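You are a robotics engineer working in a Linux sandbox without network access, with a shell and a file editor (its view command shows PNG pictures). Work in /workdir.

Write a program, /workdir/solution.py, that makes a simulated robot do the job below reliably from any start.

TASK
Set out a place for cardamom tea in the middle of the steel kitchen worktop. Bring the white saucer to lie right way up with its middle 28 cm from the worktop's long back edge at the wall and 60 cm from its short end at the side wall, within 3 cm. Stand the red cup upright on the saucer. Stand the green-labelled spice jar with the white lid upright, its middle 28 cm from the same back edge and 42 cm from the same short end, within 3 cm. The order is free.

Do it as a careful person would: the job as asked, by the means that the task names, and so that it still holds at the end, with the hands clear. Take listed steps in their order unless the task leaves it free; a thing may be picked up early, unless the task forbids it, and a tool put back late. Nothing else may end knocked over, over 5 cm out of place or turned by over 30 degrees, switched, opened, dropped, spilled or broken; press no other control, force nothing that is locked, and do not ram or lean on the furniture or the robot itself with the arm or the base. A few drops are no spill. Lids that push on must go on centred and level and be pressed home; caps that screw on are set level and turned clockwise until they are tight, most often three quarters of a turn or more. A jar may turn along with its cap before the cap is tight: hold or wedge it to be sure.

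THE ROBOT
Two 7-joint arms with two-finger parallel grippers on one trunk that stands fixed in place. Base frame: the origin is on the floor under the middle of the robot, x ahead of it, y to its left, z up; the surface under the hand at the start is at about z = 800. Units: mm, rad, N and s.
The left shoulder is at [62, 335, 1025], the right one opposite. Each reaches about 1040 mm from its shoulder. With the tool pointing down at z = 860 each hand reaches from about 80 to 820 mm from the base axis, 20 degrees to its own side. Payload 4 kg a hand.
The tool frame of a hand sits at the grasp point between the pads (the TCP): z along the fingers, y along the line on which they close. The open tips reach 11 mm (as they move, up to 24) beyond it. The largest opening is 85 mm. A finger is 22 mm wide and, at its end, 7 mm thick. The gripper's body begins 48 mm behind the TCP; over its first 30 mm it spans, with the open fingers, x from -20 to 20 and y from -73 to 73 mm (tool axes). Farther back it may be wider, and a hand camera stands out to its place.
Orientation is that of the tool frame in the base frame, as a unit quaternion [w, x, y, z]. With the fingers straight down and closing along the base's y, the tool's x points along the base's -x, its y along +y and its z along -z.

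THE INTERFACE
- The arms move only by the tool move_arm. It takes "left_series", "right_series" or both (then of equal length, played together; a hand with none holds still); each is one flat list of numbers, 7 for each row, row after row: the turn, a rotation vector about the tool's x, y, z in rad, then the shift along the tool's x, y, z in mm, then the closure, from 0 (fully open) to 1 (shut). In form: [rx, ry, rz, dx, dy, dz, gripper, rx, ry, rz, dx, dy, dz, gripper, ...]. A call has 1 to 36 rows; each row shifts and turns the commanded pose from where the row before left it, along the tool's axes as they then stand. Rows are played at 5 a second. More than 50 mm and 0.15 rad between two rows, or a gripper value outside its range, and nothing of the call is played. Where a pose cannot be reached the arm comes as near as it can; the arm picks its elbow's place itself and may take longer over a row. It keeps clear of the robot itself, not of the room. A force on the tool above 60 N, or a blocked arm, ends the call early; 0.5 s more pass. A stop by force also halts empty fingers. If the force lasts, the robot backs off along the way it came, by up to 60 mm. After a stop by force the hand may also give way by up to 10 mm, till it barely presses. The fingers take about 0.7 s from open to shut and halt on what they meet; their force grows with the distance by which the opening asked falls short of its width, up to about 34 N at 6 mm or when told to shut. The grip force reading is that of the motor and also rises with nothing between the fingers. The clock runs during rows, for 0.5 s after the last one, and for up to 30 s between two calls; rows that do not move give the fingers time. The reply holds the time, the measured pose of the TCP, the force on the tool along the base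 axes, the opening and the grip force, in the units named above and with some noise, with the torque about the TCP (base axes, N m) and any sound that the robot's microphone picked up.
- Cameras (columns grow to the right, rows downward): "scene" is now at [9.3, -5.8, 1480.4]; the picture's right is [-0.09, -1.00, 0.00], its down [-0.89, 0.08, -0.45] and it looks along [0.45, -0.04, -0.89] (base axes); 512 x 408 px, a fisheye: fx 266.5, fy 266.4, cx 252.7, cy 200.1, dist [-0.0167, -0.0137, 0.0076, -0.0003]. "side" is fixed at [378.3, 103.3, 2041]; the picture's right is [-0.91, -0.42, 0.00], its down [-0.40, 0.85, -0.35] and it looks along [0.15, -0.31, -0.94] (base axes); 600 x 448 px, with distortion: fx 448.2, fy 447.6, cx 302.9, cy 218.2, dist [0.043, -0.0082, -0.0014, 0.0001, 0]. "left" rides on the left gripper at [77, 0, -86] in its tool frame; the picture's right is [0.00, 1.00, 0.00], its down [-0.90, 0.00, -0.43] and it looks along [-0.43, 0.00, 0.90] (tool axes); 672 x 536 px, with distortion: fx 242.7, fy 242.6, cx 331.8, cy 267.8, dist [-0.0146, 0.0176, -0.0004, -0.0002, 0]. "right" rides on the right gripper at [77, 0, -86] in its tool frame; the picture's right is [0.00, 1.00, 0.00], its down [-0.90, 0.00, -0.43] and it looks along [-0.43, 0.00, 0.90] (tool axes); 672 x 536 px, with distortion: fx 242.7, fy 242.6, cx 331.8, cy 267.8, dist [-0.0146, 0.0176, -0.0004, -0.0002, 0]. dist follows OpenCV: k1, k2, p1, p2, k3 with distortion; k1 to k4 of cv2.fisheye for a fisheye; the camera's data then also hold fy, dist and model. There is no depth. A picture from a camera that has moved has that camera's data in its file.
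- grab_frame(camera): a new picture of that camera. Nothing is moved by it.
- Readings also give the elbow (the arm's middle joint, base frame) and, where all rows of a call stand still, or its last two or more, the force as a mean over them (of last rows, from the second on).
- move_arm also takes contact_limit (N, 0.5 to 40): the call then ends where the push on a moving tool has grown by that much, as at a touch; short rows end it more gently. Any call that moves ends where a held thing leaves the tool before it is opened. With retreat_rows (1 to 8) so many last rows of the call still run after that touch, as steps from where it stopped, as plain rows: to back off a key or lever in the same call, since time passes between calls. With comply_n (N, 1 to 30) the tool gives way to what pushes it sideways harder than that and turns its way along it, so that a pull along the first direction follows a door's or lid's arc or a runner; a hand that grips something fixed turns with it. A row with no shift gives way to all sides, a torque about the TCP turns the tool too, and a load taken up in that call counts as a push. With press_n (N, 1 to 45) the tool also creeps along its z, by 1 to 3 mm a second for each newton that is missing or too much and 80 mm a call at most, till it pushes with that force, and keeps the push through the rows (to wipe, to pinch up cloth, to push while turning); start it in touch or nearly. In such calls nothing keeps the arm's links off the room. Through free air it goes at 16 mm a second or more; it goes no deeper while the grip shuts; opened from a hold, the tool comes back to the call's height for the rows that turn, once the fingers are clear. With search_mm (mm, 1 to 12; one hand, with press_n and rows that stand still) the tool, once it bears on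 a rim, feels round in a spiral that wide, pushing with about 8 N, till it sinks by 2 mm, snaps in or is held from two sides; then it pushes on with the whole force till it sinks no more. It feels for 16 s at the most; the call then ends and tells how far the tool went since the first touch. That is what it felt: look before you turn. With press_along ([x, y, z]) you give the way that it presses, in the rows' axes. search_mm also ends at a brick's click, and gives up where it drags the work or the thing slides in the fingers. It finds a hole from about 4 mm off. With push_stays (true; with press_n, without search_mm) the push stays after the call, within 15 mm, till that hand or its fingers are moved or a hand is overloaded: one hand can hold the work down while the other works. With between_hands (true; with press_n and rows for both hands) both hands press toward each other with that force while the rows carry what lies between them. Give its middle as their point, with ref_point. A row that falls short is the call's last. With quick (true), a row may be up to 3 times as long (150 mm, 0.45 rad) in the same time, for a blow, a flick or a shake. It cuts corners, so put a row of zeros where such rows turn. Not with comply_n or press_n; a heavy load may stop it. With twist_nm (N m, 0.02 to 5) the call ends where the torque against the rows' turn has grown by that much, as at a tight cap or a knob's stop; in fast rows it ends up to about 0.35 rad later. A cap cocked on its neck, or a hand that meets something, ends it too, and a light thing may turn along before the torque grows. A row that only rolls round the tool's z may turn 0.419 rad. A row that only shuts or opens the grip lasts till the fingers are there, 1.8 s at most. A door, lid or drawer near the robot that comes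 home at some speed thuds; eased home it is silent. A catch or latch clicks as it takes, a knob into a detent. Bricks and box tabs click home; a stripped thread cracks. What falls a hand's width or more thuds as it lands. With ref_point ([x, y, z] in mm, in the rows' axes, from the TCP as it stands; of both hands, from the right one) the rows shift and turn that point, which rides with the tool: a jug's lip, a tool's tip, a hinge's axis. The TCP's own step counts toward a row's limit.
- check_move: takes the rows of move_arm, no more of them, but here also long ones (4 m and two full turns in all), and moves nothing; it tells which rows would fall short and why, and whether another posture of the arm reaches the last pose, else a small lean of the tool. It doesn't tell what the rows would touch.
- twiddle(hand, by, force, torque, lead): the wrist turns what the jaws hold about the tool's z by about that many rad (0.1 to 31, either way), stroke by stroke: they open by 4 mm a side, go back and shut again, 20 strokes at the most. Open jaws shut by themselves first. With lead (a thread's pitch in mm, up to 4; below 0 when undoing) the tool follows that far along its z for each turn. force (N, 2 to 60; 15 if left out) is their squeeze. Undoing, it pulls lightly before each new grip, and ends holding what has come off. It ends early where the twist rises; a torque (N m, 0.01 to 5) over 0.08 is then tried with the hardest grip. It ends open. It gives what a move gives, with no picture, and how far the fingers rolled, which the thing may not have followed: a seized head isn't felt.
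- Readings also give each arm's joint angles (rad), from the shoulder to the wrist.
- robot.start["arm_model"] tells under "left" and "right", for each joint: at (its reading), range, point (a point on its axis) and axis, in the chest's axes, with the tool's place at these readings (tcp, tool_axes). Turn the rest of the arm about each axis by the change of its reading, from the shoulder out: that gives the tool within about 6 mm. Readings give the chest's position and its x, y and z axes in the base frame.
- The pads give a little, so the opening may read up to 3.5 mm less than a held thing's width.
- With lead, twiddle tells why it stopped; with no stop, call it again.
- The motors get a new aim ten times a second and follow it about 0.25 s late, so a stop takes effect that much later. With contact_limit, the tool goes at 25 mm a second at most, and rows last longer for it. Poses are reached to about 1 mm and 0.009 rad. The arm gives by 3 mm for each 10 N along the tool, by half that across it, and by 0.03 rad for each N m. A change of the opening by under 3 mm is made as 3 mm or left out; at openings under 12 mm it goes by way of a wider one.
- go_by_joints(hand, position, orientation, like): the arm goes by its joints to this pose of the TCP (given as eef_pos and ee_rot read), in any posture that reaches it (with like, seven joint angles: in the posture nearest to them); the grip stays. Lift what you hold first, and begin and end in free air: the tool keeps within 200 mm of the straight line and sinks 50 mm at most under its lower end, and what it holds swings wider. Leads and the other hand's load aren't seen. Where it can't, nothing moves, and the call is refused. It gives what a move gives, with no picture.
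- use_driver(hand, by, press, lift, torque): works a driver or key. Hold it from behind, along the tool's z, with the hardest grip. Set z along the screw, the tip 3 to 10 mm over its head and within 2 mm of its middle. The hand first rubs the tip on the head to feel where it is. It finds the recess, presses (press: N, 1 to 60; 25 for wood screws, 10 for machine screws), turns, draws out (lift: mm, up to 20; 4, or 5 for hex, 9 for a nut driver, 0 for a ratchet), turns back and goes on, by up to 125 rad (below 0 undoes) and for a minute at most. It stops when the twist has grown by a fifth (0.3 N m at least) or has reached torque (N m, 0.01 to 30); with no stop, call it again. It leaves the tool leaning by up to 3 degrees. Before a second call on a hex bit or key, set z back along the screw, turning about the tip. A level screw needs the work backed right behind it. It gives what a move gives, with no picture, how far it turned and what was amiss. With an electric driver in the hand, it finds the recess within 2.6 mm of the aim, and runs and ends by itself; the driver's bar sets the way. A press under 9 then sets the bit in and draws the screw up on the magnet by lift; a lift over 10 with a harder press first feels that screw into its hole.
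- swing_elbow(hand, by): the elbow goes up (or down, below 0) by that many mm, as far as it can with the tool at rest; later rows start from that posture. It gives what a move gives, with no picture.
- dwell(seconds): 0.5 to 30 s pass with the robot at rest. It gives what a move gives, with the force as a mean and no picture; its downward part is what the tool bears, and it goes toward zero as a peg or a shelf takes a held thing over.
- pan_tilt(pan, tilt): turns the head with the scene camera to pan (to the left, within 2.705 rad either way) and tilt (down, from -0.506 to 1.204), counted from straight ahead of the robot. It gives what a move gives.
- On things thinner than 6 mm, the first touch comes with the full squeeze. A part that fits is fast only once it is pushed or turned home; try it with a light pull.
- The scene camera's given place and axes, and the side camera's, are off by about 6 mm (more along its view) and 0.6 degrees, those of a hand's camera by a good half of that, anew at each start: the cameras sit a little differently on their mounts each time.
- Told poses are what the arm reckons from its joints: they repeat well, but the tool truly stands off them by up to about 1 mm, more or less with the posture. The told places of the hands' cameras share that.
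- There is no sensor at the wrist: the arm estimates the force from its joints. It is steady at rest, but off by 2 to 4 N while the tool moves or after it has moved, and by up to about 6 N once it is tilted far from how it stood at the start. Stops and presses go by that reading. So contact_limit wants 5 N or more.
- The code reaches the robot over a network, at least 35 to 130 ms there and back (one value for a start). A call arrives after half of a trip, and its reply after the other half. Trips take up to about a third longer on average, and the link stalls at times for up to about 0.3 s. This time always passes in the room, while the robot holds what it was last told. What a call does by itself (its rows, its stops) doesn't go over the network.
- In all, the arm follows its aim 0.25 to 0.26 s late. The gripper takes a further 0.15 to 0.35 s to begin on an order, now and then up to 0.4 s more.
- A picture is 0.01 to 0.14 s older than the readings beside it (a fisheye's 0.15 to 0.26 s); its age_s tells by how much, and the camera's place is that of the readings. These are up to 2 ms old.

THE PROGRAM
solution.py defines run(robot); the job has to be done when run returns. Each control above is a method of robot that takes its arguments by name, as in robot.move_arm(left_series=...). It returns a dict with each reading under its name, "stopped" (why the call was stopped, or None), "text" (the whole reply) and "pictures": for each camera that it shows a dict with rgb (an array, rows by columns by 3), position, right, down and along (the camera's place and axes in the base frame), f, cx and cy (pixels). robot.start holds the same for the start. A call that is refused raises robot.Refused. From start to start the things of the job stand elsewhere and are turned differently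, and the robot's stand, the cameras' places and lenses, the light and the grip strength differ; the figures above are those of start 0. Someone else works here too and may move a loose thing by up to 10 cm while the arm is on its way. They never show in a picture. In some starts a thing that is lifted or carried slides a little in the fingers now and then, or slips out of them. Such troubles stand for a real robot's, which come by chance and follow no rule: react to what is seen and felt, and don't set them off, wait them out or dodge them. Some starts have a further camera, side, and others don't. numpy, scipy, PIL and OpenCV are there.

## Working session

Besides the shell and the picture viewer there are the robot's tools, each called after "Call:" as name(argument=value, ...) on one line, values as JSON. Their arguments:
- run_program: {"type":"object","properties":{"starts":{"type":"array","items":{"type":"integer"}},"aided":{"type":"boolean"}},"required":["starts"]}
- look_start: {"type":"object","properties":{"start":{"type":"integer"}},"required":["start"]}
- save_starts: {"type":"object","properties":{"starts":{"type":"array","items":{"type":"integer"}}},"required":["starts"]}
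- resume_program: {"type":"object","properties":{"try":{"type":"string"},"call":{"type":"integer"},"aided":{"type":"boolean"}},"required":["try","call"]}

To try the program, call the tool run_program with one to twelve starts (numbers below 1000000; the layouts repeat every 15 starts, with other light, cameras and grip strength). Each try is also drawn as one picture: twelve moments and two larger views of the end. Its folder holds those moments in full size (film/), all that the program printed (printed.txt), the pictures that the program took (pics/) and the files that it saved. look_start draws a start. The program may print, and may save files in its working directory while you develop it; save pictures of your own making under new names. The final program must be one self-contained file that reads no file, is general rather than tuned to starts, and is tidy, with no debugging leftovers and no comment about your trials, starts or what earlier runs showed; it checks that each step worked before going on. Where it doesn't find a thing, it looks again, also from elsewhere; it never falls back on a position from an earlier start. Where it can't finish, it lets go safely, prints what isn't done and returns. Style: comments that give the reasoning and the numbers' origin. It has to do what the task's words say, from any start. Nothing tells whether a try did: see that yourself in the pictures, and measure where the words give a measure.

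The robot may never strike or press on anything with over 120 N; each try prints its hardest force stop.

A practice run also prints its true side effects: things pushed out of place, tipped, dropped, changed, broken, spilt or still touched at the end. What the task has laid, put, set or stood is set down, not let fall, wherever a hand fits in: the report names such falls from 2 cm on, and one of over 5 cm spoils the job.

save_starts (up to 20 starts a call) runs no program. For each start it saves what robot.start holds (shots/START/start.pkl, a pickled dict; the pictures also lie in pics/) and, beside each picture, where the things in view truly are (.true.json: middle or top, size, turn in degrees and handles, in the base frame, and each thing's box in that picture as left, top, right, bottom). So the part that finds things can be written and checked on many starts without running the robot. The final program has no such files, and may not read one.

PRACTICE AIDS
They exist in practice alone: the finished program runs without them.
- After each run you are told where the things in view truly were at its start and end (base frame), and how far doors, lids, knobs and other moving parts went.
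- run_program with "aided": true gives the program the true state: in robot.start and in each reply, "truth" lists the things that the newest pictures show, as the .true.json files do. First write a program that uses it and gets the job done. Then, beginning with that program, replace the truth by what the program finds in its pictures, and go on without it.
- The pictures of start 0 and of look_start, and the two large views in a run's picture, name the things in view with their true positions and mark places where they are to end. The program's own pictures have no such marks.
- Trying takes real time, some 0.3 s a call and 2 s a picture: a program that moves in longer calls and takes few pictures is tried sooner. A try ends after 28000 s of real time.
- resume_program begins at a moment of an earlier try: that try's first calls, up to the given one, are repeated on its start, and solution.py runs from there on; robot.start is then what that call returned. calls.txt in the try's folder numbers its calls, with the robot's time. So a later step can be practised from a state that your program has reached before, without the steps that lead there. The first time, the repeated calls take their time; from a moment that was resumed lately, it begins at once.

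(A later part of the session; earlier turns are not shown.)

```bash
cd /workdir && cat src/50_things.py
```

```text
# ---------------------------------------------------------------------------------------------
# Finding the things
# ---------------------------------------------------------------------------------------------

# The channel in which each thing mostly outshines its surroundings, and a clear step in it.
CONTRASTS = {"cup": ("any red", 0.08), "jar": ("white or label", 0.3),
             "bottle": ("white or orange", 0.3), "saucer": ("light", 0.25)}
# A patch of colour tells where to start fitting: (channel, its least value, the patches' heights).
PATCHES = {"cup": ("red", 0.28, [50]), "jar": ("green", 0.09, [45]),
           "bottle": ("orange", 0.16, [12, 135])}

# score: how well the outline matches; in_sight: the share of it that nothing hides; edged: the
# share of that which lies on an edge.
Fit = namedtuple("Fit", "score in_sight edged foot axis")


def outline(name, feet, axes, eye):
    """The outline that n poses of a thing show to an eye: points (n, m, 3), their outward
    directions, and the share of the outline's apparent length that each point stands for."""
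    height, *radii = PROFILES[name]
    flare = (radii[1] - radii[0]) / height
    feet, axis, spokes = feet[:, None], axes[:, None], ring(axes, 40)
    points, tangents, counts = [], [], []
    # A rim is outline where just one of its end face and the wall is turned to the eye.  The
    # bottle narrows toward its top, so only its lower part is used.
    for end in (0,) if name == "bottle" else (0, 1):
        rim = feet + end * height * axis + radii[end] * spokes
        points.append(rim)
        tangents.append(np.cross(axis, spokes) * 2 * np.pi * radii[end] / spokes.shape[1])
        counts.append((dot(eye - rim, spokes - flare * axis) > 0)
                      != (dot(eye - rim, axis) * (2 * end - 1) > 0))
    # The wall is outline along the two lines where the sight grazes it.
    above = dot(eye - feet, axis)[..., None]
    toward = eye - feet - above * axis
    cosine = (radii[0] + flare * above) / (norm(toward)[..., None] + 1e-9)
    sine = np.sqrt(np.maximum(1 - cosine ** 2, 0))
    z = np.arange(4, min(height, 110), 8.0)[:, None]
    for side in (-1, 1):
        spoke = cosine * unit(toward) + side * sine * np.cross(axis, unit(toward))
        line = feet + z * axis + (radii[0] + flare * z) * spoke
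        points.append(line)
        tangents.append(np.broadcast_to(8 * (axis + flare * spoke), line.shape))
        counts.append(np.broadcast_to(sine[..., 0] > 0.5, line.shape[:2]))    # not seen end on
    points, tangents, counts = (np.concatenate(a, 1) for a in (points, tangents, counts))
    outward = np.cross(tangents, eye - points)
    outward *= np.sign(dot(outward, points - feet - height / 2 * axis))[..., None]
    lengths = counts * norm(outward) / dot(eye - points, eye - points)
    return points, unit(outward), lengths / (lengths.sum(1, keepdims=True) + 1e-9)


def best_fit(view, name, feet, axes, spacing):
    """Of n poses that lie a spacing (mm) apart, the one whose outline matches the picture best."""
    feet, axes = np.broadcast_arrays(np.atleast_2d(feet), axes)
    points, outward, shares = outline(name, feet, axes, view.position)
    pixels = view.project(points)
    normals = unit(view.project(points + outward) - pixels)
    blur = 0.5 * spacing / view.pixel_size(feet[0] + PROFILES[name][0] * axes[0])
    channel, step = CONTRASTS[name]
    match = (view.edge_at(pixels, normals, blur)
             + 0.5 * np.tanh(view.step_at(channel, pixels, max(2 * blur, 1.5) * normals) / step))
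    seen = view.read(view.free, pixels) > 0.99
    # Hidden outline counts as a weak edge, so that a fit is drawn neither under cover nor out.
    scores = dot(np.where(seen, match, 0.2), shares)
    i = scores.argmax()
    # The profiles hold to about a millimetre, and no edge is placed better than to a pixel.
    near = np.linspace(-1, 1, 7)[:, None, None] * max(1.2 / view.pixel_size(points[i, 0]), 1)
    edged = view.edge_at(pixels[i] + near * normals[i], normals[i]).max(0) > 0.3
    in_sight = shares[i, seen[i]].sum()
    return Fit(scores[i], in_sight, shares[i, seen[i] & edged].sum() / (in_sight + 1e-9),
               feet[i], axes[i])


def fit_standing(view, name, foot):
    """Fit an upright thing within 35 mm of a guess, on ever finer grids."""
    for spacing, count in ((4.0, 9), (1.3, 4), (0.4, 3)):
        shifts = spacing * np.arange(-count, count + 1)
        feet = foot + np.column_stack(combinations(shifts, shifts, 0))
        fit = best_fit(view, name, feet, UP, spacing)
        foot = fit.foot
    return fit


def fit_held(view, name, pose, arm):
    """Fit a thing that may have slid from this pose in an arm's fingers."""
    view = copy.copy(view)    # its rim is in front of the fingers, so they hide nothing
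    view.free = np.float32(~view.covered_by(gripper_parts(arm, fingers=False)))
    sight = unit(pose.foot + PROFILES[name][0] * pose.axis - view.position)
    # Along the sight a shift shows only in the size, so the steps may be longer that way.
    ways = np.array([2 * sight, np.cross(sight, arm.axes[:, 1]), arm.axes[:, 1]])
    fit = pose
    for spacing, counts in ((1.8, (10, 12, 2)), (0.6, (9, 6, 4))):
        steps = spacing * np.column_stack(combinations(*(np.arange(-n, n + 1) for n in counts)))
        fit = best_fit(view, name, fit.foot + steps @ ways, pose.axis, spacing)
    return fit


def fit_fallen(view, name, spot, propped):
    """Fits of a thing that lies near a spot, or that may be propped at any angle by the saucer.
    An outline hardly tells top from foot, so there is one fit for each way round."""
    def best(spots, axes, spacing):
        return best_fit(view, name, foot_on(name, spots, axes), axes, spacing)

    def near(fit, spacing):
        steps = np.arange(-3, 4) * spacing
        x, y, swing, lean = combinations(steps, steps, steps / 40, steps[1:-1] / 30 if propped else 0)
        axes = unit(level(heading_of(fit.axis) + swing) * np.cos(np.arcsin(fit.axis[2]) + lean)[:, None]
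                    + UP * np.sin(np.arcsin(fit.axis[2]) + lean)[:, None])
        return best(spot_of(name, fit) * FLAT + np.column_stack([x, y, spot[2] + 0 * x]), axes, spacing)

    steps = np.arange(-28.0, 29.0, 7.0)
    x, y, heading = combinations(steps, steps, np.radians(np.arange(0, 360, 15)))
    spots = spot + np.column_stack([x, y, 0 * x])
    lying = best(spots, lying_axis(name, heading), 7.0)
    rough = [lying, best(spot_of(name, lying), lying.axis * (-1, -1, 1), 7.0)]
    if propped:
        rough.append(best(spots, unit(UP + 0.25 * level(heading)), 7.0))
    return [near(near(fit, 2.5), 0.8) for fit in rough]


def silhouette(view, name, pose, shares=(0, 1)):
    """The pixels that a thing covers between two shares of its height."""
    height, *radii = PROFILES[name]
    spokes = ring(pose.axis[None], 24)[0]
    rims = [pose.foot + share * height * pose.axis + np.interp(share, (0, 1), radii) * spokes
            for share in shares]
    return view.covered_by([np.vstack(rims)])


def has_its_colours(view, name, fit):
    """Whether the inside of a fitted outline is coloured like the thing."""
    whole = silhouette(view, name, fit) & (view.free > 0)

    def share(region, channel, least):
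        return (view.channels[channel][region] > least).sum() / max(region.sum(), 1)

    if name == "cup":    # a faint red will do: its inside is nearly black
        return share(whole, "red", 0.1) > 0.7
    if name == "bottle":
        return share(whole, "orange", 0.12) > 0.07
    if name == "jar":
        lid, body = (whole & silhouette(view, name, fit, part) for part in ((0.86, 1), (0, 0.86)))
        if dot(view.position - fit.foot, fit.axis) > PROFILES[name][0]:
            body &= ~lid    # from straight above, nothing is left of it
        else:
            lid &= ~body
        return share(lid, "green", 0.07) < 0.45 and (body.sum() < 0.2 * whole.sum()
                                                     or share(body, "green", 0.05) > 0.2)
    # The saucer is not much darker than what lies round it, even where the steel glares.
    around = (cv2.dilate(whole.astype(np.uint8), np.ones((9, 9))) > whole) & (view.free > 0)
    return (around.any()
            and share(whole, "light", np.median(view.channels["light"][around]) - 0.1) > 0.4)


def patch_pixels(view, name):
    """The middles of the largest patches of a thing's colour."""
    channel, least, _ = PATCHES[name]
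    mask = ((view.channels[channel] > least) & (view.free > 0)).astype(np.uint8)
    mask = cv2.morphologyEx(mask, cv2.MORPH_CLOSE, np.ones((5, 5)))
    _, _, stats, middles = cv2.connectedComponentsWithStats(mask)
    areas = stats[1:, cv2.CC_STAT_AREA]
    return [middles[i + 1] for i in np.argsort(-areas)[:5] if areas[i] >= 12]


def disc_places(view, worktop):
    """Where a plan of the worktop shows a light disc of the saucer's size."""
    cell = 3.0
    height, _, radius = PROFILES["saucer"]
    u, v = np.meshgrid(np.arange(-60, SINK[0] + 120, cell), np.arange(-60, DEPTH + 120, cell))
    light, seen = view.sample("light", worktop.point(u, v, TOP + height))
    slope = np.array(np.gradient(cv2.GaussianBlur(light, (0, 0), 1.0)))
    # Only an edge's direction counts, so that glare on the steel does not outweigh the rim.
    slope *= ndimage.binary_erosion(seen, iterations=3) / (np.hypot(*slope) + 0.02)
    spokes = np.mgrid[-24:25, -24:25] * cell
    band = np.exp(-((np.hypot(*spokes) - radius) / 4) ** 2)
    kernels = -spokes * band / (radius * band.sum())
    votes = sum(cv2.filter2D(s, -1, k, borderType=cv2.BORDER_CONSTANT)
                for s, k in zip(slope, kernels))
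    peaks = np.flatnonzero((votes == ndimage.maximum_filter(votes, 15)) & (votes > 0.1))
    peaks = peaks[np.argsort(-votes.ravel()[peaks])[:4]]
    return list(worktop.point(u.ravel()[peaks], v.ravel()[peaks]))


def find_thing(view, name, worktop, known):
    """The best fit of a thing in a picture, or None if nothing there is clearly that thing."""
    # What has the colour of cup or jar may be standing in front of the other things.
    for other in ("cup", "jar") if name == "saucer" else ["cup" if name == "jar" else "jar"]:
        channel, least, _ = PATCHES[other]
        view = view.without(view.channels[channel] > least)
    if name == "saucer":
        if "jar" in known:    # from close by, the white lid looks as big as the saucer
            view = view.without(silhouette(view, "jar", known["jar"]))
        spots = disc_places(view, worktop)
    else:
        spots = [view.locate(pixel, TOP + height) - height * UP
                 for pixel in patch_pixels(view, name) for height in PATCHES[name][2]]
    old = known.get(name)
    spots += [spot_of(name, old)] if old else []
    spots = [spot for spot in spots if box_gap(worktop.local(spot), WORK_AREA) < 50]

    def off_saucer(spot):
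        return norm(spot - known["saucer"].foot) if "saucer" in known and name != "saucer" else FAR

    def expected(fit):
        return old is not None and norm(fit.foot - old.foot) < 10 + old.error

    def likeliest(fits):
        # Less outline is needed to confirm a thing where it is expected than to find it anew.
        fits = [fit for fit in fits if fit.edged > 0.65 and fit.in_sight > 0.35
                and (expected(fit) or fit.in_sight > 0.55 and fit.score + fit.edged > 1.2)
                and has_its_colours(view, name, fit)]
        return max(fits, key=lambda fit: fit.score + 0.15 * expected(fit), default=None)

    spots = [spot + SAUCER_FLOOR * UP * (off_saucer(spot) < 35) for spot in spots]
    fits = [fit_standing(view, name, spot) for spot in spots]
    standing = likeliest(fits)
    if name in ("cup", "jar") and not (standing and standing.edged > 0.85):
        for spot in spots[:2] + spots[2:][-1:]:    # the largest patches and where it was
            # Things seldom fall, so that has to explain the picture clearly better.
            fits += [fit._replace(score=fit.score - 0.15)
                     for fit in fit_fallen(view, name, spot, off_saucer(spot) < 95)]
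    return likeliest(fits)
```

```bash
cd /workdir && cat src/60_plan.py
```

```text
# ---------------------------------------------------------------------------------------------
# Planning
# ---------------------------------------------------------------------------------------------

# Things travel so low that one that slips lands while it is still between the pads.  The cup has
# to clear the saucer's 16 mm rim, even after sliding a little.
CARRY_HEIGHTS = {"saucer": 0.0, "jar": 20.0, "cup": 28.0}
# The saucer is wider than the jaws and too low to get a finger under, so it is slid, by two
# fingertips set on its floor this far apart.
SLIDE_OPENING = 22.0
LEAST_GAP = 4.0       # between any ball of the arm and anything else
LEAST_SLACK = 0.12    # between a joint and the end of its range

# How to move one thing: the hand's posture over it, the tool's axes on taking and on leaving it,
# the two spots that it passes over on the way, and the pose in which it ends.
Plan = namedtuple("Plan", "cost arm name joints take leave route goal")


def thing_gap(points, name, pose):
    """The distance from points to a thing, taken as a cylinder widened by its uncertainty."""
    height, _, radius = PROFILES[name]
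    along = dot(points - pose.foot, pose.axis)
    across = norm(points - pose.foot - along[..., None] * pose.axis) - radius - pose.error / 2
    along = np.abs(along - height / 2) - height / 2
    return (np.hypot(np.maximum(along, 0), np.maximum(across, 0))
            + np.minimum(np.maximum(along, across), 0))


def ball_gap(points, centres, radii):
    return (cdist(points.reshape(-1, 3), centres) - radii).min(1).reshape(points.shape[:-1])


def tightness(gap, enough):
    """A cost that is nothing for a gap wide enough and rises to 6 as it closes."""
    return 6 * np.maximum(1 - gap / enough, 0) ** 2


def tool_axes(toward, tilt, axis):
    """Fingers that point down a thing's axis, tilted toward a direction; the camera on top."""
    cosine, sine = np.cos(tilt)[..., None], np.sin(tilt)[..., None]
    x, z = toward * cosine + axis * sine, toward * sine - axis * cosine
    return np.stack([x, np.cross(z, x), z], -1)


def tcp_at(name, foot, axis, axes):
    """Where the TCP is when a tool with these axes has hold of a thing."""
    if name == "saucer":    # the fingertips' lower edges bear on the middle of the dish
        return (foot + SAUCER_FLOOR * UP - tip_reach(SLIDE_OPENING) * axes[..., 2]
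                + FINGER_HALF_WIDTH * axes[..., 0])
    # Cup and jar are taken as near their middle as leaves 5 mm between the rim and the gripper's
    # body, 48 mm behind the TCP.  Tilted by over 65 degrees, the body passes beside the rim.
    height, _, radius = PROFILES[name]
    cosine = -dot(axes[..., 2], axis)[..., None]
    depth = (45 - radius * np.sqrt(np.abs(1 - cosine ** 2))) / np.maximum(np.abs(cosine), 0.01)
    off_middle = np.sign(cosine) * np.maximum(height / 2 - depth, 0) * (np.abs(cosine) > 0.42)
    return foot + (height / 2 + off_middle) * axis - 2.0 * axes[..., 2]


def backed_off(tcp, axes, height=None):
    """The point at a height on the slanting line along which the hand comes and goes.  By default
    it is where the hand is above cup and jar and its camera sees a thing whole."""
    line = 75 * UP - 60 * axes[..., 2]
    height = 45 + line[..., 2] if height is None else height
    return tcp + line * ((TOP + height - tcp[..., 2]) / line[..., 2])[..., None]


class Planner:
    """Tries moves on the model of the arms, the kitchen and the things as last seen."""

    # The robot's own mast with the head, as balls, and its chest plate, as seen in the pictures.
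    MAST = np.array([(-20, 0, z, 55) for z in range(900, 1450, 50)] + [(-20, 0, 1490, 110)], float)
    PLATE = np.array([(-120, -440, 800, 140, 440, 900)], float)
    # Moves by the joints are less exact, so they keep above anything as tall as cup and jar.
    LAYER = COUNTER + (0, 0, 0, 0, 0, 95)

    def __init__(self, arms, worktop, things):
        self.arms, self.worktop, self.things = arms, worktop, things
        self.random = np.random.default_rng(0)
        self.failed = []    # plans that did not work out

    def imagine(self, name, pose):
        """A planner for the scene as it would be with one thing in another pose."""
        return Planner(self.arms, self.worktop, {**self.things, name: pose})

    def other(self, arm):
        return next(a for a in self.arms.values() if a is not arm)

    def gap(self, arm, joints, opening, target=None):
        """For n postures, the least gap to anything.  At work on a target the gripper may touch
        it, and the other arm does not count, since it will make way."""
        centres, radii = arm.balls(joints, opening)
        local = self.worktop.local(centres)
        gaps = box_gap(local, COUNTER if target else self.LAYER)
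        if target == "saucer":
            gaps[:, :FINGER_BALLS] = np.inf
        gaps = np.minimum(gaps, box_gap(local, FURNITURE))
        gaps = np.minimum(gaps, ball_gap(centres, self.MAST[:, :3], self.MAST[:, 3]))
        for name, pose in self.things.items():
            first = (FINGER_BALLS if name == "saucer" else GRIP_BALLS) if name == target else 0
            gaps[:, first:] = np.minimum(gaps[:, first:], thing_gap(centres[:, first:], name, pose))
        if not target:
            other = self.other(arm)
            other_centres, other_radii = other.balls(other.joints, other.opening)
            gaps = np.minimum(gaps, ball_gap(centres, other_centres[0], other_radii + 15))
        # The arm's last balls are its own pedestal, which only the hand could run into.
        hand = centres[:, :len(hand_balls(opening))]
        own = np.minimum(box_gap(hand, self.PLATE), ball_gap(hand, centres[0, -3:], radii[-3:] + 30))
        gaps[:, :own.shape[1]] = np.minimum(gaps[:, :own.shape[1]], own)
        return (gaps - radii)[:, :-3].min(1)

    def way(self, arm, goal):
        """Postures that lead the empty hand to a goal posture through free air, or None."""
        start = arm.joints
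        ends = self.gap(arm, np.array([start, goal]), OPEN)
        shares = np.linspace(0, 1, 17)[:, None, None]
        for count, spread in ((60, 0.3), (300, 0.6), (300, 1.0)):
            detours = self.random.normal(0, spread, (count, 7)) * self.random.random((count, 1))
            detours[0] = 0
            stops = [np.clip(start + share * (goal - start) + bulge * detours,
                             arm.low + 0.1 * bulge, arm.high - 0.1 * bulge)
                     for share, bulge in ((0, 0), (0.2, 1), (0.5, 1), (0.8, 1), (1, 0))]
            path = np.concatenate([a + shares * (b - a) for a, b in zip(stops, stops[1:])])
            gaps = self.gap(arm, path.reshape(-1, 7), OPEN).reshape(path.shape[:2])
            cost = norm(detours) + 3 * tightness(gaps, 60).mean(0) + tightness(gaps.min(0), 30)
            cost[0] -= 0.3
            cost[gaps.min(0) < min(15, ends.min() - 3)] = np.inf
            best = cost.argmin()
            if np.isfinite(cost[best]):
                corners = [start, stops[1][best], stops[3][best], goal] if best else [start, goal]
                return [posture for a, b in zip(corners, corners[1:])
                        for posture in self.stages(arm, a, b)]
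        return None

    def stages(self, arm, start, goal):
        """Cut a swing into parts that stay well within what go_by_joints allows: 200 mm off the
        straight line and 50 mm below its lower end."""
        tcp = arm.forward(np.linspace(start, goal, 9))[0][:, 7]
        if (norm(tcp - np.linspace(tcp[0], tcp[-1], 9)).max() < 110
                and tcp[:, 2].min() > min(tcp[0, 2], tcp[-1, 2]) - 25):
            return [goal]
        middle = (start + goal) / 2
        return self.stages(arm, start, middle) + self.stages(arm, middle, goal)

    def random_postures(self, arm, heading, spread, count):
        draw = lambda low, high: self.random.uniform(low, high, count)
        postures = arm.posture(heading + draw(-spread, spread), draw(0.1, 1.1), draw(0.6, 2.3),
                               draw(-0.4, 1.6), draw(-0.3, 0.3), draw(-1.2, 1.2), draw(-1, 1))
        return postures[arm.slack(postures) > 0.2]

    def viewpoints(self, points):
        """(cost, arm, posture) for hand-camera views of all the points, the best first."""
        options = []
        for arm in self.arms.values():
            postures = self.random_postures(arm, heading_of(points.mean(0) - arm.shoulder), 0.9, 6000)
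            places, _, tool = arm.forward(postures)
            sight = points - (places[:, 7] + tool @ CAMERA_PLACE)[:, None]
            right, down, along = np.moveaxis(sight @ tool @ CAMERA_AXES.T, -1, 0)
            # The picture spans +-1.37 by +-1.1; the fingers cover it from 0.15 down.
            framed = ((np.abs(right) < 1.1 * along) & (down > -0.9 * along)
                      & (down < 0.08 * along) & (sight[..., 2] < -180)).all(1)
            if framed.any():
                postures, sight = postures[framed], sight[framed]
                gap = self.gap(arm, postures, OPEN) - self.worktop.error
                # A pixel covers distance squared over height of the worktop: near and steep is best.
                cost = ((dot(sight, sight) / -sight[..., 2]).max(1) / 250 + tightness(gap, 70)
                        + 0.3 * norm(postures - arm.joints))
                options += [(c, arm, q) for c, q, g in zip(cost, postures, gap) if g > 25]
        return sorted(options, key=lambda option: option[0])[:4]

    def resting_postures(self, arm, centres, radii):
        """Where an arm can wait well clear of some balls; nothing if it may stay as it is."""
        postures = np.vstack([arm.joints, self.random_postures(arm, 0.0, 2.4, 1200)])
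        own_centres, own_radii = arm.balls(postures, OPEN)
        apart = (ball_gap(own_centres, centres, radii) - own_radii).min(1)
        if apart[0] > 110:
            return []
        cost = (tightness(apart, 300) + tightness(self.gap(arm, postures, OPEN), 110)
                + 0.3 * norm(postures - arm.joints))
        return postures[1:][np.argsort(cost[1:])[:4]]

    def holds(self, arm, name, tcp, axes):
        """For n poses of the tool at a thing, the best posture and its cost (inf for none)."""
        wrist = tcp - norm(arm.links[7] - arm.links[5]) * axes[..., 2] - arm.shoulder
        heading = heading_of(wrist)
        roll = wrap(heading_of(np.cross(UP, axes[..., 1])) - heading)
        seeds = [arm.posture(heading, 0.7, 1.4, bend, swivel, 0.0, roll)
                 for bend in (-0.5, 0.7) for swivel in (-0.45, 0.0, 0.45)]
        seeds = np.array(seeds + [np.tile(arm.joints, (len(tcp), 1))])
        joints, miss = arm.inverse(np.tile(tcp, (len(seeds), 1)), np.tile(axes, (len(seeds), 1, 1)),
                                   seeds.reshape(-1, 7), 20)
        gap, slack = self.gap(arm, joints, OPEN, name), arm.slack(joints)
        cost = tightness(gap, 35) + tightness(slack, 0.7) + 0.25 * np.abs(joints[:, [2, 4, 6]]).sum(1)
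        cost[(miss > 1) | (gap < LEAST_GAP) | (slack < LEAST_SLACK)] = np.inf
        cost = cost.reshape(len(seeds), -1)
        return joints.reshape(seeds.shape)[cost.argmin(0), np.arange(len(tcp))], cost.min(0)

    def load_gap(self, name, spots, goal):
        """How far a thing that is on its way to a goal is, over these spots, from all that it must
        miss.  Only the cup passes over the saucer, to get onto it, or else a thing that is on it."""
        pose = self.things[name]
        height, _, radius = PROFILES[name]
        radius = radius if upright(pose) else np.hypot(radius, height / 2)
        u, v, _ = np.moveaxis(self.worktop.local(spots), -1, 0)
        # Clear of the walls, and with its middle well on the worktop in case it comes loose.
        gap = np.minimum(np.minimum(u, v) - radius, np.minimum(SINK[0] - u, DEPTH - v) - 25)
        ends = np.array([spot_of(name, pose), spot_of(name, goal)])
        for other, other_pose in self.things.items():
            middle = other_pose.foot + PROFILES[other][0] / 2 * other_pose.axis
            if other != name and (other != "saucer" or norm(ends - middle).min() > PROFILES[other][2]):
                gap = np.minimum(gap, thing_gap(spots * FLAT + middle * UP, other, other_pose) - radius)
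        return gap

    def route_costs(self, name, routes, goal):
        """The costs of n routes, each a pair of spots; inf for those that are not clear."""
        start, end = (spot_of(name, pose) + 0 * routes[:, 0] for pose in (self.things[name], goal))
        corners = [start, routes[:, 0], routes[:, 1], end]
        path = np.concatenate([np.linspace(a, b, 20) for a, b in zip(corners, corners[1:])])
        gaps = self.load_gap(name, path, goal)
        cost = (norm(np.diff(path, axis=0)).sum(0) / 150 + 3 * tightness(gaps, 35).mean(0)
                + tightness(np.maximum(gaps.min(0), 0), 25))
        # A thing may begin or end close to another, but gets no closer on the way.
        clear = (gaps[-1] > 3) & (gaps.min(0) > min(8, gaps[[0, -1]].min() - 2))
        return np.where(clear, cost, np.inf)

    def routes(self, name, goal):
        """The best few routes for a thing, straight or bowed, with their costs."""
        start, end = spot_of(name, self.things[name]), spot_of(name, goal)
        aside = unit(np.cross(UP, end - start))
        shapes = [(shares, bow) for shares in ((0.33, 0.67), (0, 0.5), (0.5, 1), (0, 1))
                  for bow in (-240, -180, -120, -60, 60, 120, 180, 240)] + [((0.33, 0.67), 0)]
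        routes = np.array([[start + share * (end - start) + bow * aside for share in shares]
                           for shares, bow in shapes])
        costs = self.route_costs(name, routes, goal)
        best = np.argsort(costs)[:min(7, np.isfinite(costs).sum())]
        return routes[best], costs[best]

    def trial(self, arm, joints, poses, openings, name, leeway):
        """Play straight moves through the poses (tcp, axes) from n postures.  Returns for each
        a cost (inf if it fails) and the postures passed at the poses."""
        places, _, axes = arm.forward(joints)
        tcp = places[:, 7]
        least_gap, least_slack, travel, sound = np.inf, np.inf, 0, True
        passed = [joints]
        for (goal, goal_axes), opening in zip(poses, openings):
            shift, turn = goal - tcp, turn_between(axes, goal_axes)
            count = int(max(norm(shift).max() / 25, norm(turn).max() / 0.12)) + 1
            for share in np.arange(1, count + 1) / count:
                before = joints
                joints, miss = arm.inverse(tcp + share * shift, turned(share * turn, axes), joints, 3)
                step = np.abs(joints - before).max(1)
                travel, sound = travel + step, sound & (miss < 1.5) & (step < 0.4 + leeway)
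                least_gap = np.minimum(least_gap, self.gap(arm, joints, opening, name))
                least_slack = np.minimum(least_slack, arm.slack(joints))
            tcp, axes = tcp + shift, turned(turn, axes)
            passed.append(joints)
        cost = tightness(least_gap, 35) + tightness(least_slack, 0.7) + 0.4 * travel
        sound &= (least_gap >= LEAST_GAP - 6 * leeway) & (least_slack >= LEAST_SLACK - 0.09 * leeway)
        return np.where(sound, cost, np.inf), np.stack(passed, 1)

    def course(self, plan):
        """The tool's poses for a whole move: at the thing, lifted, over the route's two spots,
        over the goal, at the goal and withdrawn.  Works on one plan or on n in one."""
        _, _, name, _, take, leave, route, goal = plan
        pose = self.things[name]
        spots = np.array(np.broadcast_arrays(spot_of(name, pose), route[..., 0, :],
                                             route[..., 1, :], spot_of(name, goal)))
        # The turn is spread over the three legs, more of it on the longer ones.
        gone = np.cumsum(norm(np.diff(spots, axis=0)) + 30, 0)
        turn = turn_between(take, leave)
        poses = [(tcp_at(name, pose.foot, pose.axis, take), take)]
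        for spot, share in zip(spots, [0 * gone[0], *(gone / gone[-1])]):
            axes = turned(turn * share[..., None], take)
            axis = UP if name == "saucer" else dot(axes, (pose.axis @ take)[..., None, :])
            foot = foot_on(name, spot + CARRY_HEIGHTS[name] * UP, axis)
            poses.append((tcp_at(name, foot, axis, axes), axes))
        down = tcp_at(name, goal.foot, goal.axis, leave)
        return poses + [(down, leave), (backed_off(down, leave), leave)]

    def rehearse(self, plan, joints, leeway=0.0):
        """Trial of a plan (or of n plans in one) from these postures."""
        held = SLIDE_OPENING if plan.name == "saucer" else 2 * PROFILES[plan.name][2]
        loose = SLIDE_OPENING if plan.name == "saucer" else OPEN
        poses = self.course(plan)
        return self.trial(plan.arm, joints, poses, [loose] + [held] * (len(poses) - 2) + [loose],
                          plan.name, leeway)

    def plan(self, name, goal):
        """The best way, with either arm, to bring a thing to a goal pose; None if there is none."""
        routes, route_costs = self.routes(name, goal)
        if not len(routes):
            return None
        plans = [self.plan_with(arm, name, goal, routes, route_costs) for arm in self.arms.values()]
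        return min(filter(None, plans), key=lambda plan: plan.cost, default=None)

    def plan_with(self, arm, name, goal, routes, route_costs):
        pose = self.things[name]
        # Tilting the hand adds up to 300 mm of reach and keeps its camera off the walls.  At the
        # saucer the gripper's body would meet the rim beyond 60 degrees.  A fallen thing may be
        # taken from any side.
        tilts = (np.arange(10, 61 if name == "saucer" else 81, 10) if upright(pose)
                 else np.arange(-160, 161, 10))
        side, tilt = combinations(np.arange(24), np.radians(tilts))
        takes, leaves = (tool_axes(ring(end.axis[None], 24)[0, side], tilt, end.axis)
                         for end in (pose, goal))
        take_tcp = tcp_at(name, pose.foot, pose.axis, takes)
        joints, take_cost = self.holds(arm, name, take_tcp, takes)
        # At about 30 degrees from the vertical the camera looks straight down.
        take_cost += np.abs(np.arccos(-takes[:, 2, 2]) - 0.55) + 0.3 * norm(joints - arm.joints)
        for failed in self.failed:
            take_cost += 2 * (failed.name == name) * (norm(turn_between(takes, failed.take)) < 0.3)
        leave_cost = self.imagine(name, goal).holds(
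            arm, name, tcp_at(name, goal.foot, goal.axis, leaves), leaves)[1]
        # A held thing keeps its tilt to the tool; fingertips in a dish may roll.
        retilt = np.abs(tilt[:, None] - tilt)
        swing = np.arccos(np.clip(np.einsum("iab,jab", takes, leaves) / 2 - 0.5, -1, 1))
        cost = take_cost[:, None] + leave_cost + 0.4 * swing + 3 * retilt
        cost[(swing > 2.8) | ((retilt > 0) & (name != "saucer"))] = np.inf
        # The best pairs of holds are much alike, so some others are tried along with them.
        ranked = np.argsort(cost, axis=None)[:np.isfinite(cost).sum()]
        pairs = np.r_[ranked[:25], self.random.permutation(ranked[25:600])[:35]]
        if not len(pairs):
            return None
        pair, route = combinations(pairs, np.arange(len(routes)))
        take, leave = np.unravel_index(pair, cost.shape)
        over, miss = arm.inverse(backed_off(take_tcp[take], takes[take]), takes[take], joints[take], 8)
        many = Plan(0, arm, name, over, takes[take], leaves[leave], routes[route], goal)
        total = self.rehearse(many, over)[0] + 0.5 * cost[take, leave] + route_costs[route]
        total[(miss > 1) | (self.gap(arm, over, OPEN, name) < 10)] = np.inf
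        i = total.argmin()
        if np.isinf(total[i]):
            return None
        return Plan(total[i], arm, name, over[i], many.take[i], many.leave[i], many.route[i], goal)
```

```bash
cd /workdir && cat src/70_job.py
```

```text
# ---------------------------------------------------------------------------------------------
# The job
# ---------------------------------------------------------------------------------------------

ON_GOAL = TOLERANCE / 2    # the other half of the tolerance is left for errors of measurement
ON_SAUCER = 9.0            # within this of the middle, the cup stands on the dish's flat floor
WELL_KNOWN = 12.0          # a hand camera tells a place better than this, other cameras do not
ROUGHLY = 20.0             # the error of a place that was only reckoned
# The arm stops 0.25 s late, so at this speed a thing that slips stays within the pads' width.
CARRY_SPEED = 40.0
# A load is looked at this often.  It leaves the cup's last stop just outside the saucer's rim.
LEG = 100.0


class Load:
    """A thing in the fingers, and how it sits in them."""

    def __init__(self, arm, name, pose, view):
        self.arm, self.name = arm, name
        self.foot, self.axis = np.array([pose.foot - arm.position, pose.axis]) @ arm.axes
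        # Later pictures are compared with this first one, so that the camera's errors cancel.
        self.slip = np.zeros(3)
        self.bias = self.offset(view)

    @property
    def pose(self):
        arm = self.arm
        return Pose(arm.position + arm.axes @ (self.foot + self.slip), arm.axes @ self.axis, ROUGHLY)

    def offset(self, view):
        return (fit_held(view, self.name, self.pose, self.arm).foot - self.pose.foot) @ self.arm.axes

    def look(self, view):
        self.slip = self.slip + self.offset(view) - self.bias

    def lower(self):
        """Let it down until it stands on something; returns how high above the worktop that is."""
        arm = self.arm
        below = arm.position[2] - clearance(self.name, self.pose) - 20
        arm.feel(arm.aim[0] * FLAT + below * UP, arm.aim[1], speed=12)
        return clearance(self.name, self.pose)


class Job:
    def __init__(self, robot):
        self.robot = robot
        self.readings = dict(robot.start)
        self.arms = {side: Arm(robot, side, self.readings) for side in ("left", "right")}
        self.mounts = {side: Mount(arm) for side, arm in self.arms.items()}
        for side, mount in self.mounts.items():
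            mount.refine(View(side, robot.start["pictures"][side], self.arms))
        self.things = {}
        self.planner = Planner(self.arms, None, self.things)

    @property
    def worktop(self):
        return self.planner.worktop

    # ----- looking -----

    def view(self, camera):
        picture = self.robot.grab_frame(camera=camera)["pictures"][camera]
        if camera not in self.arms:
            return View(camera, picture, self.arms)
        if self.arms[camera].opening > OPEN - 2:
            self.mounts[camera].refine(View(camera, picture, self.arms))
        return View(camera, picture, self.arms, self.mounts[camera].shift)

    def head_view(self, pan, tilt=0.8):
        self.readings.update(self.robot.pan_tilt(pan=float(np.clip(pan, -2.7, 2.7)), tilt=tilt))
        return self.view("scene")

    def look(self, view, names=("jar", "saucer", "cup", "bottle")):
        """Bring the things' poses up to date from a picture; returns the names that it shows."""
        shown = set()
        for name in names:
            old = self.things.get(name)
            fit = find_thing(view, name, self.worktop, self.things)
            if fit is not None:
                shown.add(name)
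                new = Pose(fit.foot, fit.axis, view.error_at(fit.foot) / fit.in_sight)
                # A poorer view only overrules a better one where the thing has plainly moved.
                if (old is None or new.error < max(1.3 * old.error, 7)
                        or norm(new.foot - old.foot) > 1.5 * new.error + old.error):
                    self.things[name] = new
        return shown

    def expect(self, view, name):
        """Look at a picture that ought to show a thing; its pose is forgotten if it does not."""
        if name not in self.look(view):
            self.things.pop(name, None)
        return name in self.things

    def hand_view(self, points):
        """Take a hand camera to where it sees these points; None if neither can get there."""
        for _, arm, posture in self.planner.viewpoints(np.array(points)):
            try:
                self.make_way(arm, posture[None])
                self.go(arm, posture)
                return self.view(arm.side)
            except Setback as setback:
                print("Trying another viewpoint:", setback)
        return None

    def survey(self):
        """Find the worktop roughly with the head, then measure its corner with a hand camera."""
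        views = []
        for pans in ((-0.9, 0.0, 0.9), (1.8, 2.7, -2.7, -1.8)):
            views += [self.head_view(pan) for pan in pans]
            self.planner.worktop, share = find_worktop(views)
            if share > 0.3:    # with the arms in the way, about half of the edges show
                break
        if share < 0.15:
            raise Setback("the worktop was not found")
        for view in views:
            self.look(view)
        for arm in self.arms.values():
            self.duck_out(arm)
        views = []
        for u, v in (([0, 0, 500], [0, 450, 0]), ([0, 0], [100, 500]), ([300, 900], [0, 0]),
                     ([0, 0, 300], [0, 300, 0])):
            view = self.hand_view(self.worktop.point(np.array(u), np.array(v)))
            views += [view] if view else []
            measured = measure_worktop(views, self.worktop) if view else None
            if measured:
                self.planner.worktop = measured
                for view in views:
                    self.look(view)
                return
        raise Setback("the worktop's edges at the walls were not found")

    def search(self, name):
        """Look for a thing with the head, the side camera if there is one, then the hands."""
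        middle = self.worktop.point(SINK[0] / 2, DEPTH / 2)
        if name in self.look(self.head_view(heading_of(middle))):
            return
        if "side" in self.robot.start["pictures"] and name in self.look(self.view("side")):
            return
        for u in (540, 180, 900):
            view = self.hand_view(self.worktop.point(np.array([u - 180, u + 180, u, u]),
                                                     np.array([300, 300, 100, DEPTH])))
            if view and name in self.look(view):
                return

    def locate(self, name):
        """Find out where a thing is, as well as a hand camera can tell."""
        for _ in range(3):
            if name not in self.things:
                self.search(name)
            if name not in self.things or self.things[name].error < WELL_KNOWN:
                return
            spot = spot_of(name, self.things[name])
            view = self.hand_view(spot + 100 * level(np.arange(4) * np.pi / 2))
            if view is None or self.expect(view, name):
                return

    # ----- moving the empty hand -----

    def duck_out(self, arm):
        """An arm that begins under the rack goes down and straight out, so that the towel slips
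        off it and is not dragged along the rail."""
        places = self.worktop.local(arm.forward(arm.joints)[0][0])
        if box_gap(np.linspace(places[3], places[5], 9), np.array([TOWEL])).min() < 100:
            arm.shift(min(TOP + 125 - arm.position[2], 0) * UP, speed=60)    # still over cup and jar
            arm.shift(max(TOWEL[4] + 100 - places[5, 1], 0) * self.worktop.axes[1], speed=60)

    def go(self, arm, posture):
        way = self.planner.way(arm, posture)
        if way is None:
            raise Setback(f"no free way for the {arm.side} arm")
        for stage in way:
            stopped = arm.swing(stage)
            if stopped:
                raise Setback(f"the {arm.side} arm did not get there: {stopped}")

    def keep_off(self, arm, centres, radii):
        """Take an arm well clear of some balls."""
        setback = None
        for posture in self.planner.resting_postures(arm, centres, radii):
            try:
                return self.go(arm, posture)
            except Setback as failure:
                setback = failure
        if setback:
            raise setback

    def make_way(self, arm, postures):
        """Move the other arm off the space that this one is about to use."""
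        centres, radii = arm.balls(postures, OPEN)
        self.keep_off(self.planner.other(arm), centres.reshape(-1, 3), np.tile(radii, len(centres)))

    # ----- moving a thing -----

    def execute(self, plan):
        """Bring the hand over the thing, move it if all is still as planned for, and look again."""
        arm, name = plan.arm, plan.name
        planned_for = self.things[name]
        self.make_way(arm, self.planner.rehearse(plan, plan.joints[None])[1][0])
        self.go(arm, plan.joints)
        self.confirm(plan, planned_for)
        try:
            # Someone may still move it, so look once more with the fingertips at the rim's height.
            hold, _ = self.planner.course(plan)[0]
            arm.follow([(backed_off(hold, plan.take, 115), plan.take)])
            self.confirm(plan, planned_for)
            (self.slide if name == "saucer" else self.carry)(plan)
        finally:
            arm.follow([(backed_off(*arm.aim), arm.aim[1])])
            if arm.asked_opening < OPEN:
                arm.grip(OPEN)
            self.expect(self.view(arm.side), name)

    def confirm(self, plan, planned_for):
        name = plan.name
        if not self.expect(self.view(plan.arm.side), name):
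            raise Setback(f"the {name} is not to be seen")
        pose = self.things[name]
        if (norm(pose.foot - planned_for.foot) > 10 + planned_for.error
                or norm(pose.axis - planned_for.axis) > 0.12):
            raise Setback(f"the {name} is not where it was")
        if np.isinf(self.planner.rehearse(plan, plan.arm.joints[None], leeway=1.0)[0][0]):
            raise Setback(f"the arm's way with the {name} is no longer clear")
        self.confirm_route(plan)

    def confirm_route(self, plan):
        if np.isinf(self.planner.route_costs(plan.name, plan.route[None], plan.goal)[0]):
            raise Setback(f"something is in the {plan.name}'s way")
        on_saucer = clearance(plan.name, plan.goal) > SAUCER_FLOOR / 2
        if on_saucer and norm(plan.goal.foot - self.goal("cup").foot) > ON_SAUCER:
            raise Setback("the saucer has moved")

    def slide(self, plan):
        """Set two fingertips in the saucer and draw it along the worktop."""
        arm, goal = plan.arm, plan.goal.foot
        course = self.planner.course(plan)
        floor, _ = course[0]
        arm.grip(SLIDE_OPENING)
        arm.follow([(floor + 22 * UP, plan.take)], speed=60)    # 10 mm above the rim
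        touched = arm.feel(floor - 8 * UP, plan.take, speed=12)
        above = arm.position[2] - floor[2]
        if not touched or above > 5:
            raise Setback("the fingertips did not come down on the saucer's floor")
        # The arm gives 0.3 mm a newton, so a millimetre more is a press of about 3 N.
        press = (above - 1.0) * UP
        for tcp, axes in course[2:5]:
            stopped = arm.follow([(tcp + press, axes)], speed=60)
            foot = goal + (arm.position - tcp_at("saucer", goal, UP, axes)) * FLAT
            self.things["saucer"] = Pose(foot, UP, ROUGHLY)
            self.look(self.view(arm.side))
            if stopped or norm(self.things["saucer"].foot - foot) > 45:
                raise Setback("the saucer did not follow the fingertips")
        # It trails the fingertips until they meet the dish's slope; draw it on by that much.
        for _ in range(3):
            pose = self.things["saucer"]
            if pose.error >= ROUGHLY or norm(goal - pose.foot) < 3:
                break
            arm.shift(goal - pose.foot, speed=30)
            self.things["saucer"] = Pose(goal, UP, ROUGHLY)
            self.look(self.view(arm.side))

    def carry(self, plan):
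        """Take the cup or the jar, carry it, and set it down by touch.  After a mishap it is set
        down on the nearest level ground, to be taken afresh."""
        arm, name = plan.arm, plan.name
        course = self.planner.course(plan)
        if arm.feel(*course[0], speed=25):
            raise Setback(f"the hand met something on its way round the {name}")
        arm.grip(2 * PROFILES[name][1] - 7)    # 6 mm under its width gives the full force
        load = Load(arm, name, self.things[name], self.view(arm.side))
        level_ground = course[1]
        try:
            if not arm.holding:
                raise Setback(f"the fingers missed the {name}")
            for leg in legs(course[1:5]):
                stopped = arm.follow(leg, CARRY_SPEED)
                self.watch(load)
                if not self.over_saucer(load):
                    level_ground = arm.aim
                if stopped or not arm.holding or norm(load.slip) > 10:
                    raise Setback(stopped or f"the {name} slipped")
                self.confirm_route(plan)
            if load.lower() > clearance(name, plan.goal) + 6:
                raise Setback(f"the {name} came down on something")
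        except Setback:
            if arm.holding:
                if self.over_saucer(load):
                    rise = max(CARRY_HEIGHTS["cup"] - clearance(name, load.pose), 0) * UP
                    arm.shift(rise, CARRY_SPEED)
                    tcp, axes = level_ground
                    arm.follow([(tcp * FLAT + arm.aim[0] * UP, axes)], CARRY_SPEED)
                load.lower()
            raise
        finally:
            self.things[name] = load.pose
            arm.grip(OPEN)

    def watch(self, load):
        """See how the load sits in the fingers, and past it to the other things."""
        view = self.view(load.arm.side)
        load.look(view)
        self.look(view.without(silhouette(view, load.name, load.pose)),
                  [name for name in JOB if name != load.name])

    def over_saucer(self, load):
        saucer = self.things.get("saucer")
        return saucer is not None and (norm(spot_of(load.name, load.pose) - saucer.foot)
                                       < PROFILES["saucer"][2] + PROFILES[load.name][2])

    # ----- deciding what to do -----

    def goal(self, name):
        if name == "cup":
            return Pose(self.things["saucer"].foot + SAUCER_FLOOR * UP, UP, 0.0)
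        return Pose(self.worktop.point(*GOALS[name]), UP, 0.0)

    def done(self, name):
        pose = self.things.get(name)
        if pose is None or not upright(pose) or (name == "cup" and not self.done("saucer")):
            return False
        miss = norm((pose.foot - self.goal(name).foot) * FLAT)
        return miss < (ON_SAUCER if name == "cup" else ON_GOAL)

    def next_plan(self):
        """A move that brings a thing to its goal, else one that makes such a move possible."""
        ready = [name for name in JOB if name in self.things and not self.done(name)
                 and (name != "cup" or self.done("saucer"))]
        plans = []
        for name in ready:
            plan = self.planner.plan(name, self.goal(name))
            if plan and plan.cost < 7:    # nothing in it is tight, so look no further
                return plan
            plans += [plan] if plan else []
        if plans or not ready:
            return min(plans, key=lambda plan: plan.cost, default=None)
        return self.side_step(ready)

    def side_step(self, ready):
        """A move to a free spot that gets a thing out of the way, or into better reach."""
        spots = self.worktop.point(*combinations(np.arange(200, 1000, 90), (200, 310, 420)))
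        spots = spots[cdist(spots, [self.goal(name).foot for name in GOALS]).min(1) > 130]
        for name in sorted({"cup", "jar", *ready} & set(self.things), key=lambda n: (self.done(n), n)):
            pose = self.things[name]
            ways = norm(spots - spot_of(name, pose))
            free = (self.planner.load_gap(name, spots, pose) > 30) & (ways > 50)
            # Short ways first, and toward the robot, where the hands have the most freedom.
            nearest = spots[free][np.argsort((ways + 1.3 * norm(spots * FLAT))[free])[:6]]
            ends = [(spot, UP) for spot in nearest]
            if not upright(pose):    # with its top away from the robot it is easily stood up
                ends += [(spot, lying_axis(name, heading_of(spot))) for spot in nearest]
            for spot, axis in ends:
                end = Pose(foot_on(name, spot, axis), axis, 0.0)
                plan = self.planner.plan(name, end)
                afterwards = self.planner.imagine(name, end)
                if plan and (not upright(pose)
                             or any(afterwards.plan(other, self.goal(other)) for other in ready)):
                    return plan
        return None

    def finished(self):
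        """Whether everything is at its goal, also in pictures taken just now."""
        if all(map(self.done, JOB)):
            for name in JOB:
                self.things[name] = self.things[name]._replace(error=ROUGHLY)
            view = self.hand_view([self.goal(name).foot for name in GOALS])
            if view:
                self.look(view)
            for name in JOB:
                self.locate(name)
        return all(map(self.done, JOB))

    def work(self):
        self.survey()
        if "bottle" not in self.things:
            self.search("bottle")
        baffled = 0
        for _ in range(24):    # three moves do it; the rest is for mishaps
            for name in JOB:
                self.locate(name)
            if self.finished() or baffled == 3:
                break
            plan = self.next_plan()
            if plan is None:    # perhaps something was mistaken, so look at everything again
                baffled += 1
                self.things.update({name: pose._replace(error=ROUGHLY)
                                    for name, pose in self.things.items() if name in JOB})
                continue
            try:
                self.execute(plan)
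            except Setback as setback:
                print("Planning again:", setback)
                self.planner.failed.append(plan)
        middles = np.array([self.goal(name).foot + 45 * UP for name in GOALS])
        for arm in self.arms.values():
            self.keep_off(arm, middles, np.full(len(middles), 60.0))


def legs(poses):
    """A carry cut into the lift and then legs of equal length, counted from its end."""
    steps = subdivide(poses, CARRY_SPEED / 5)
    lengths = norm(np.diff([position for position, _ in steps], axis=0))
    to_go = np.ceil((lengths.sum() - np.cumsum(lengths) + lengths) / LEG)
    return [steps[:1]] + [[step for step, leg in zip(steps[1:], to_go) if leg == number]
                          for number in np.unique(to_go)[::-1]]


def run(robot):
    job = Job(robot)
    try:
        job.work()
    except Setback as setback:
        print("Stopping:", setback)
    for name in JOB:
        if not job.done(name):
            print(f"Not done: the {name} is not in its place.")
```

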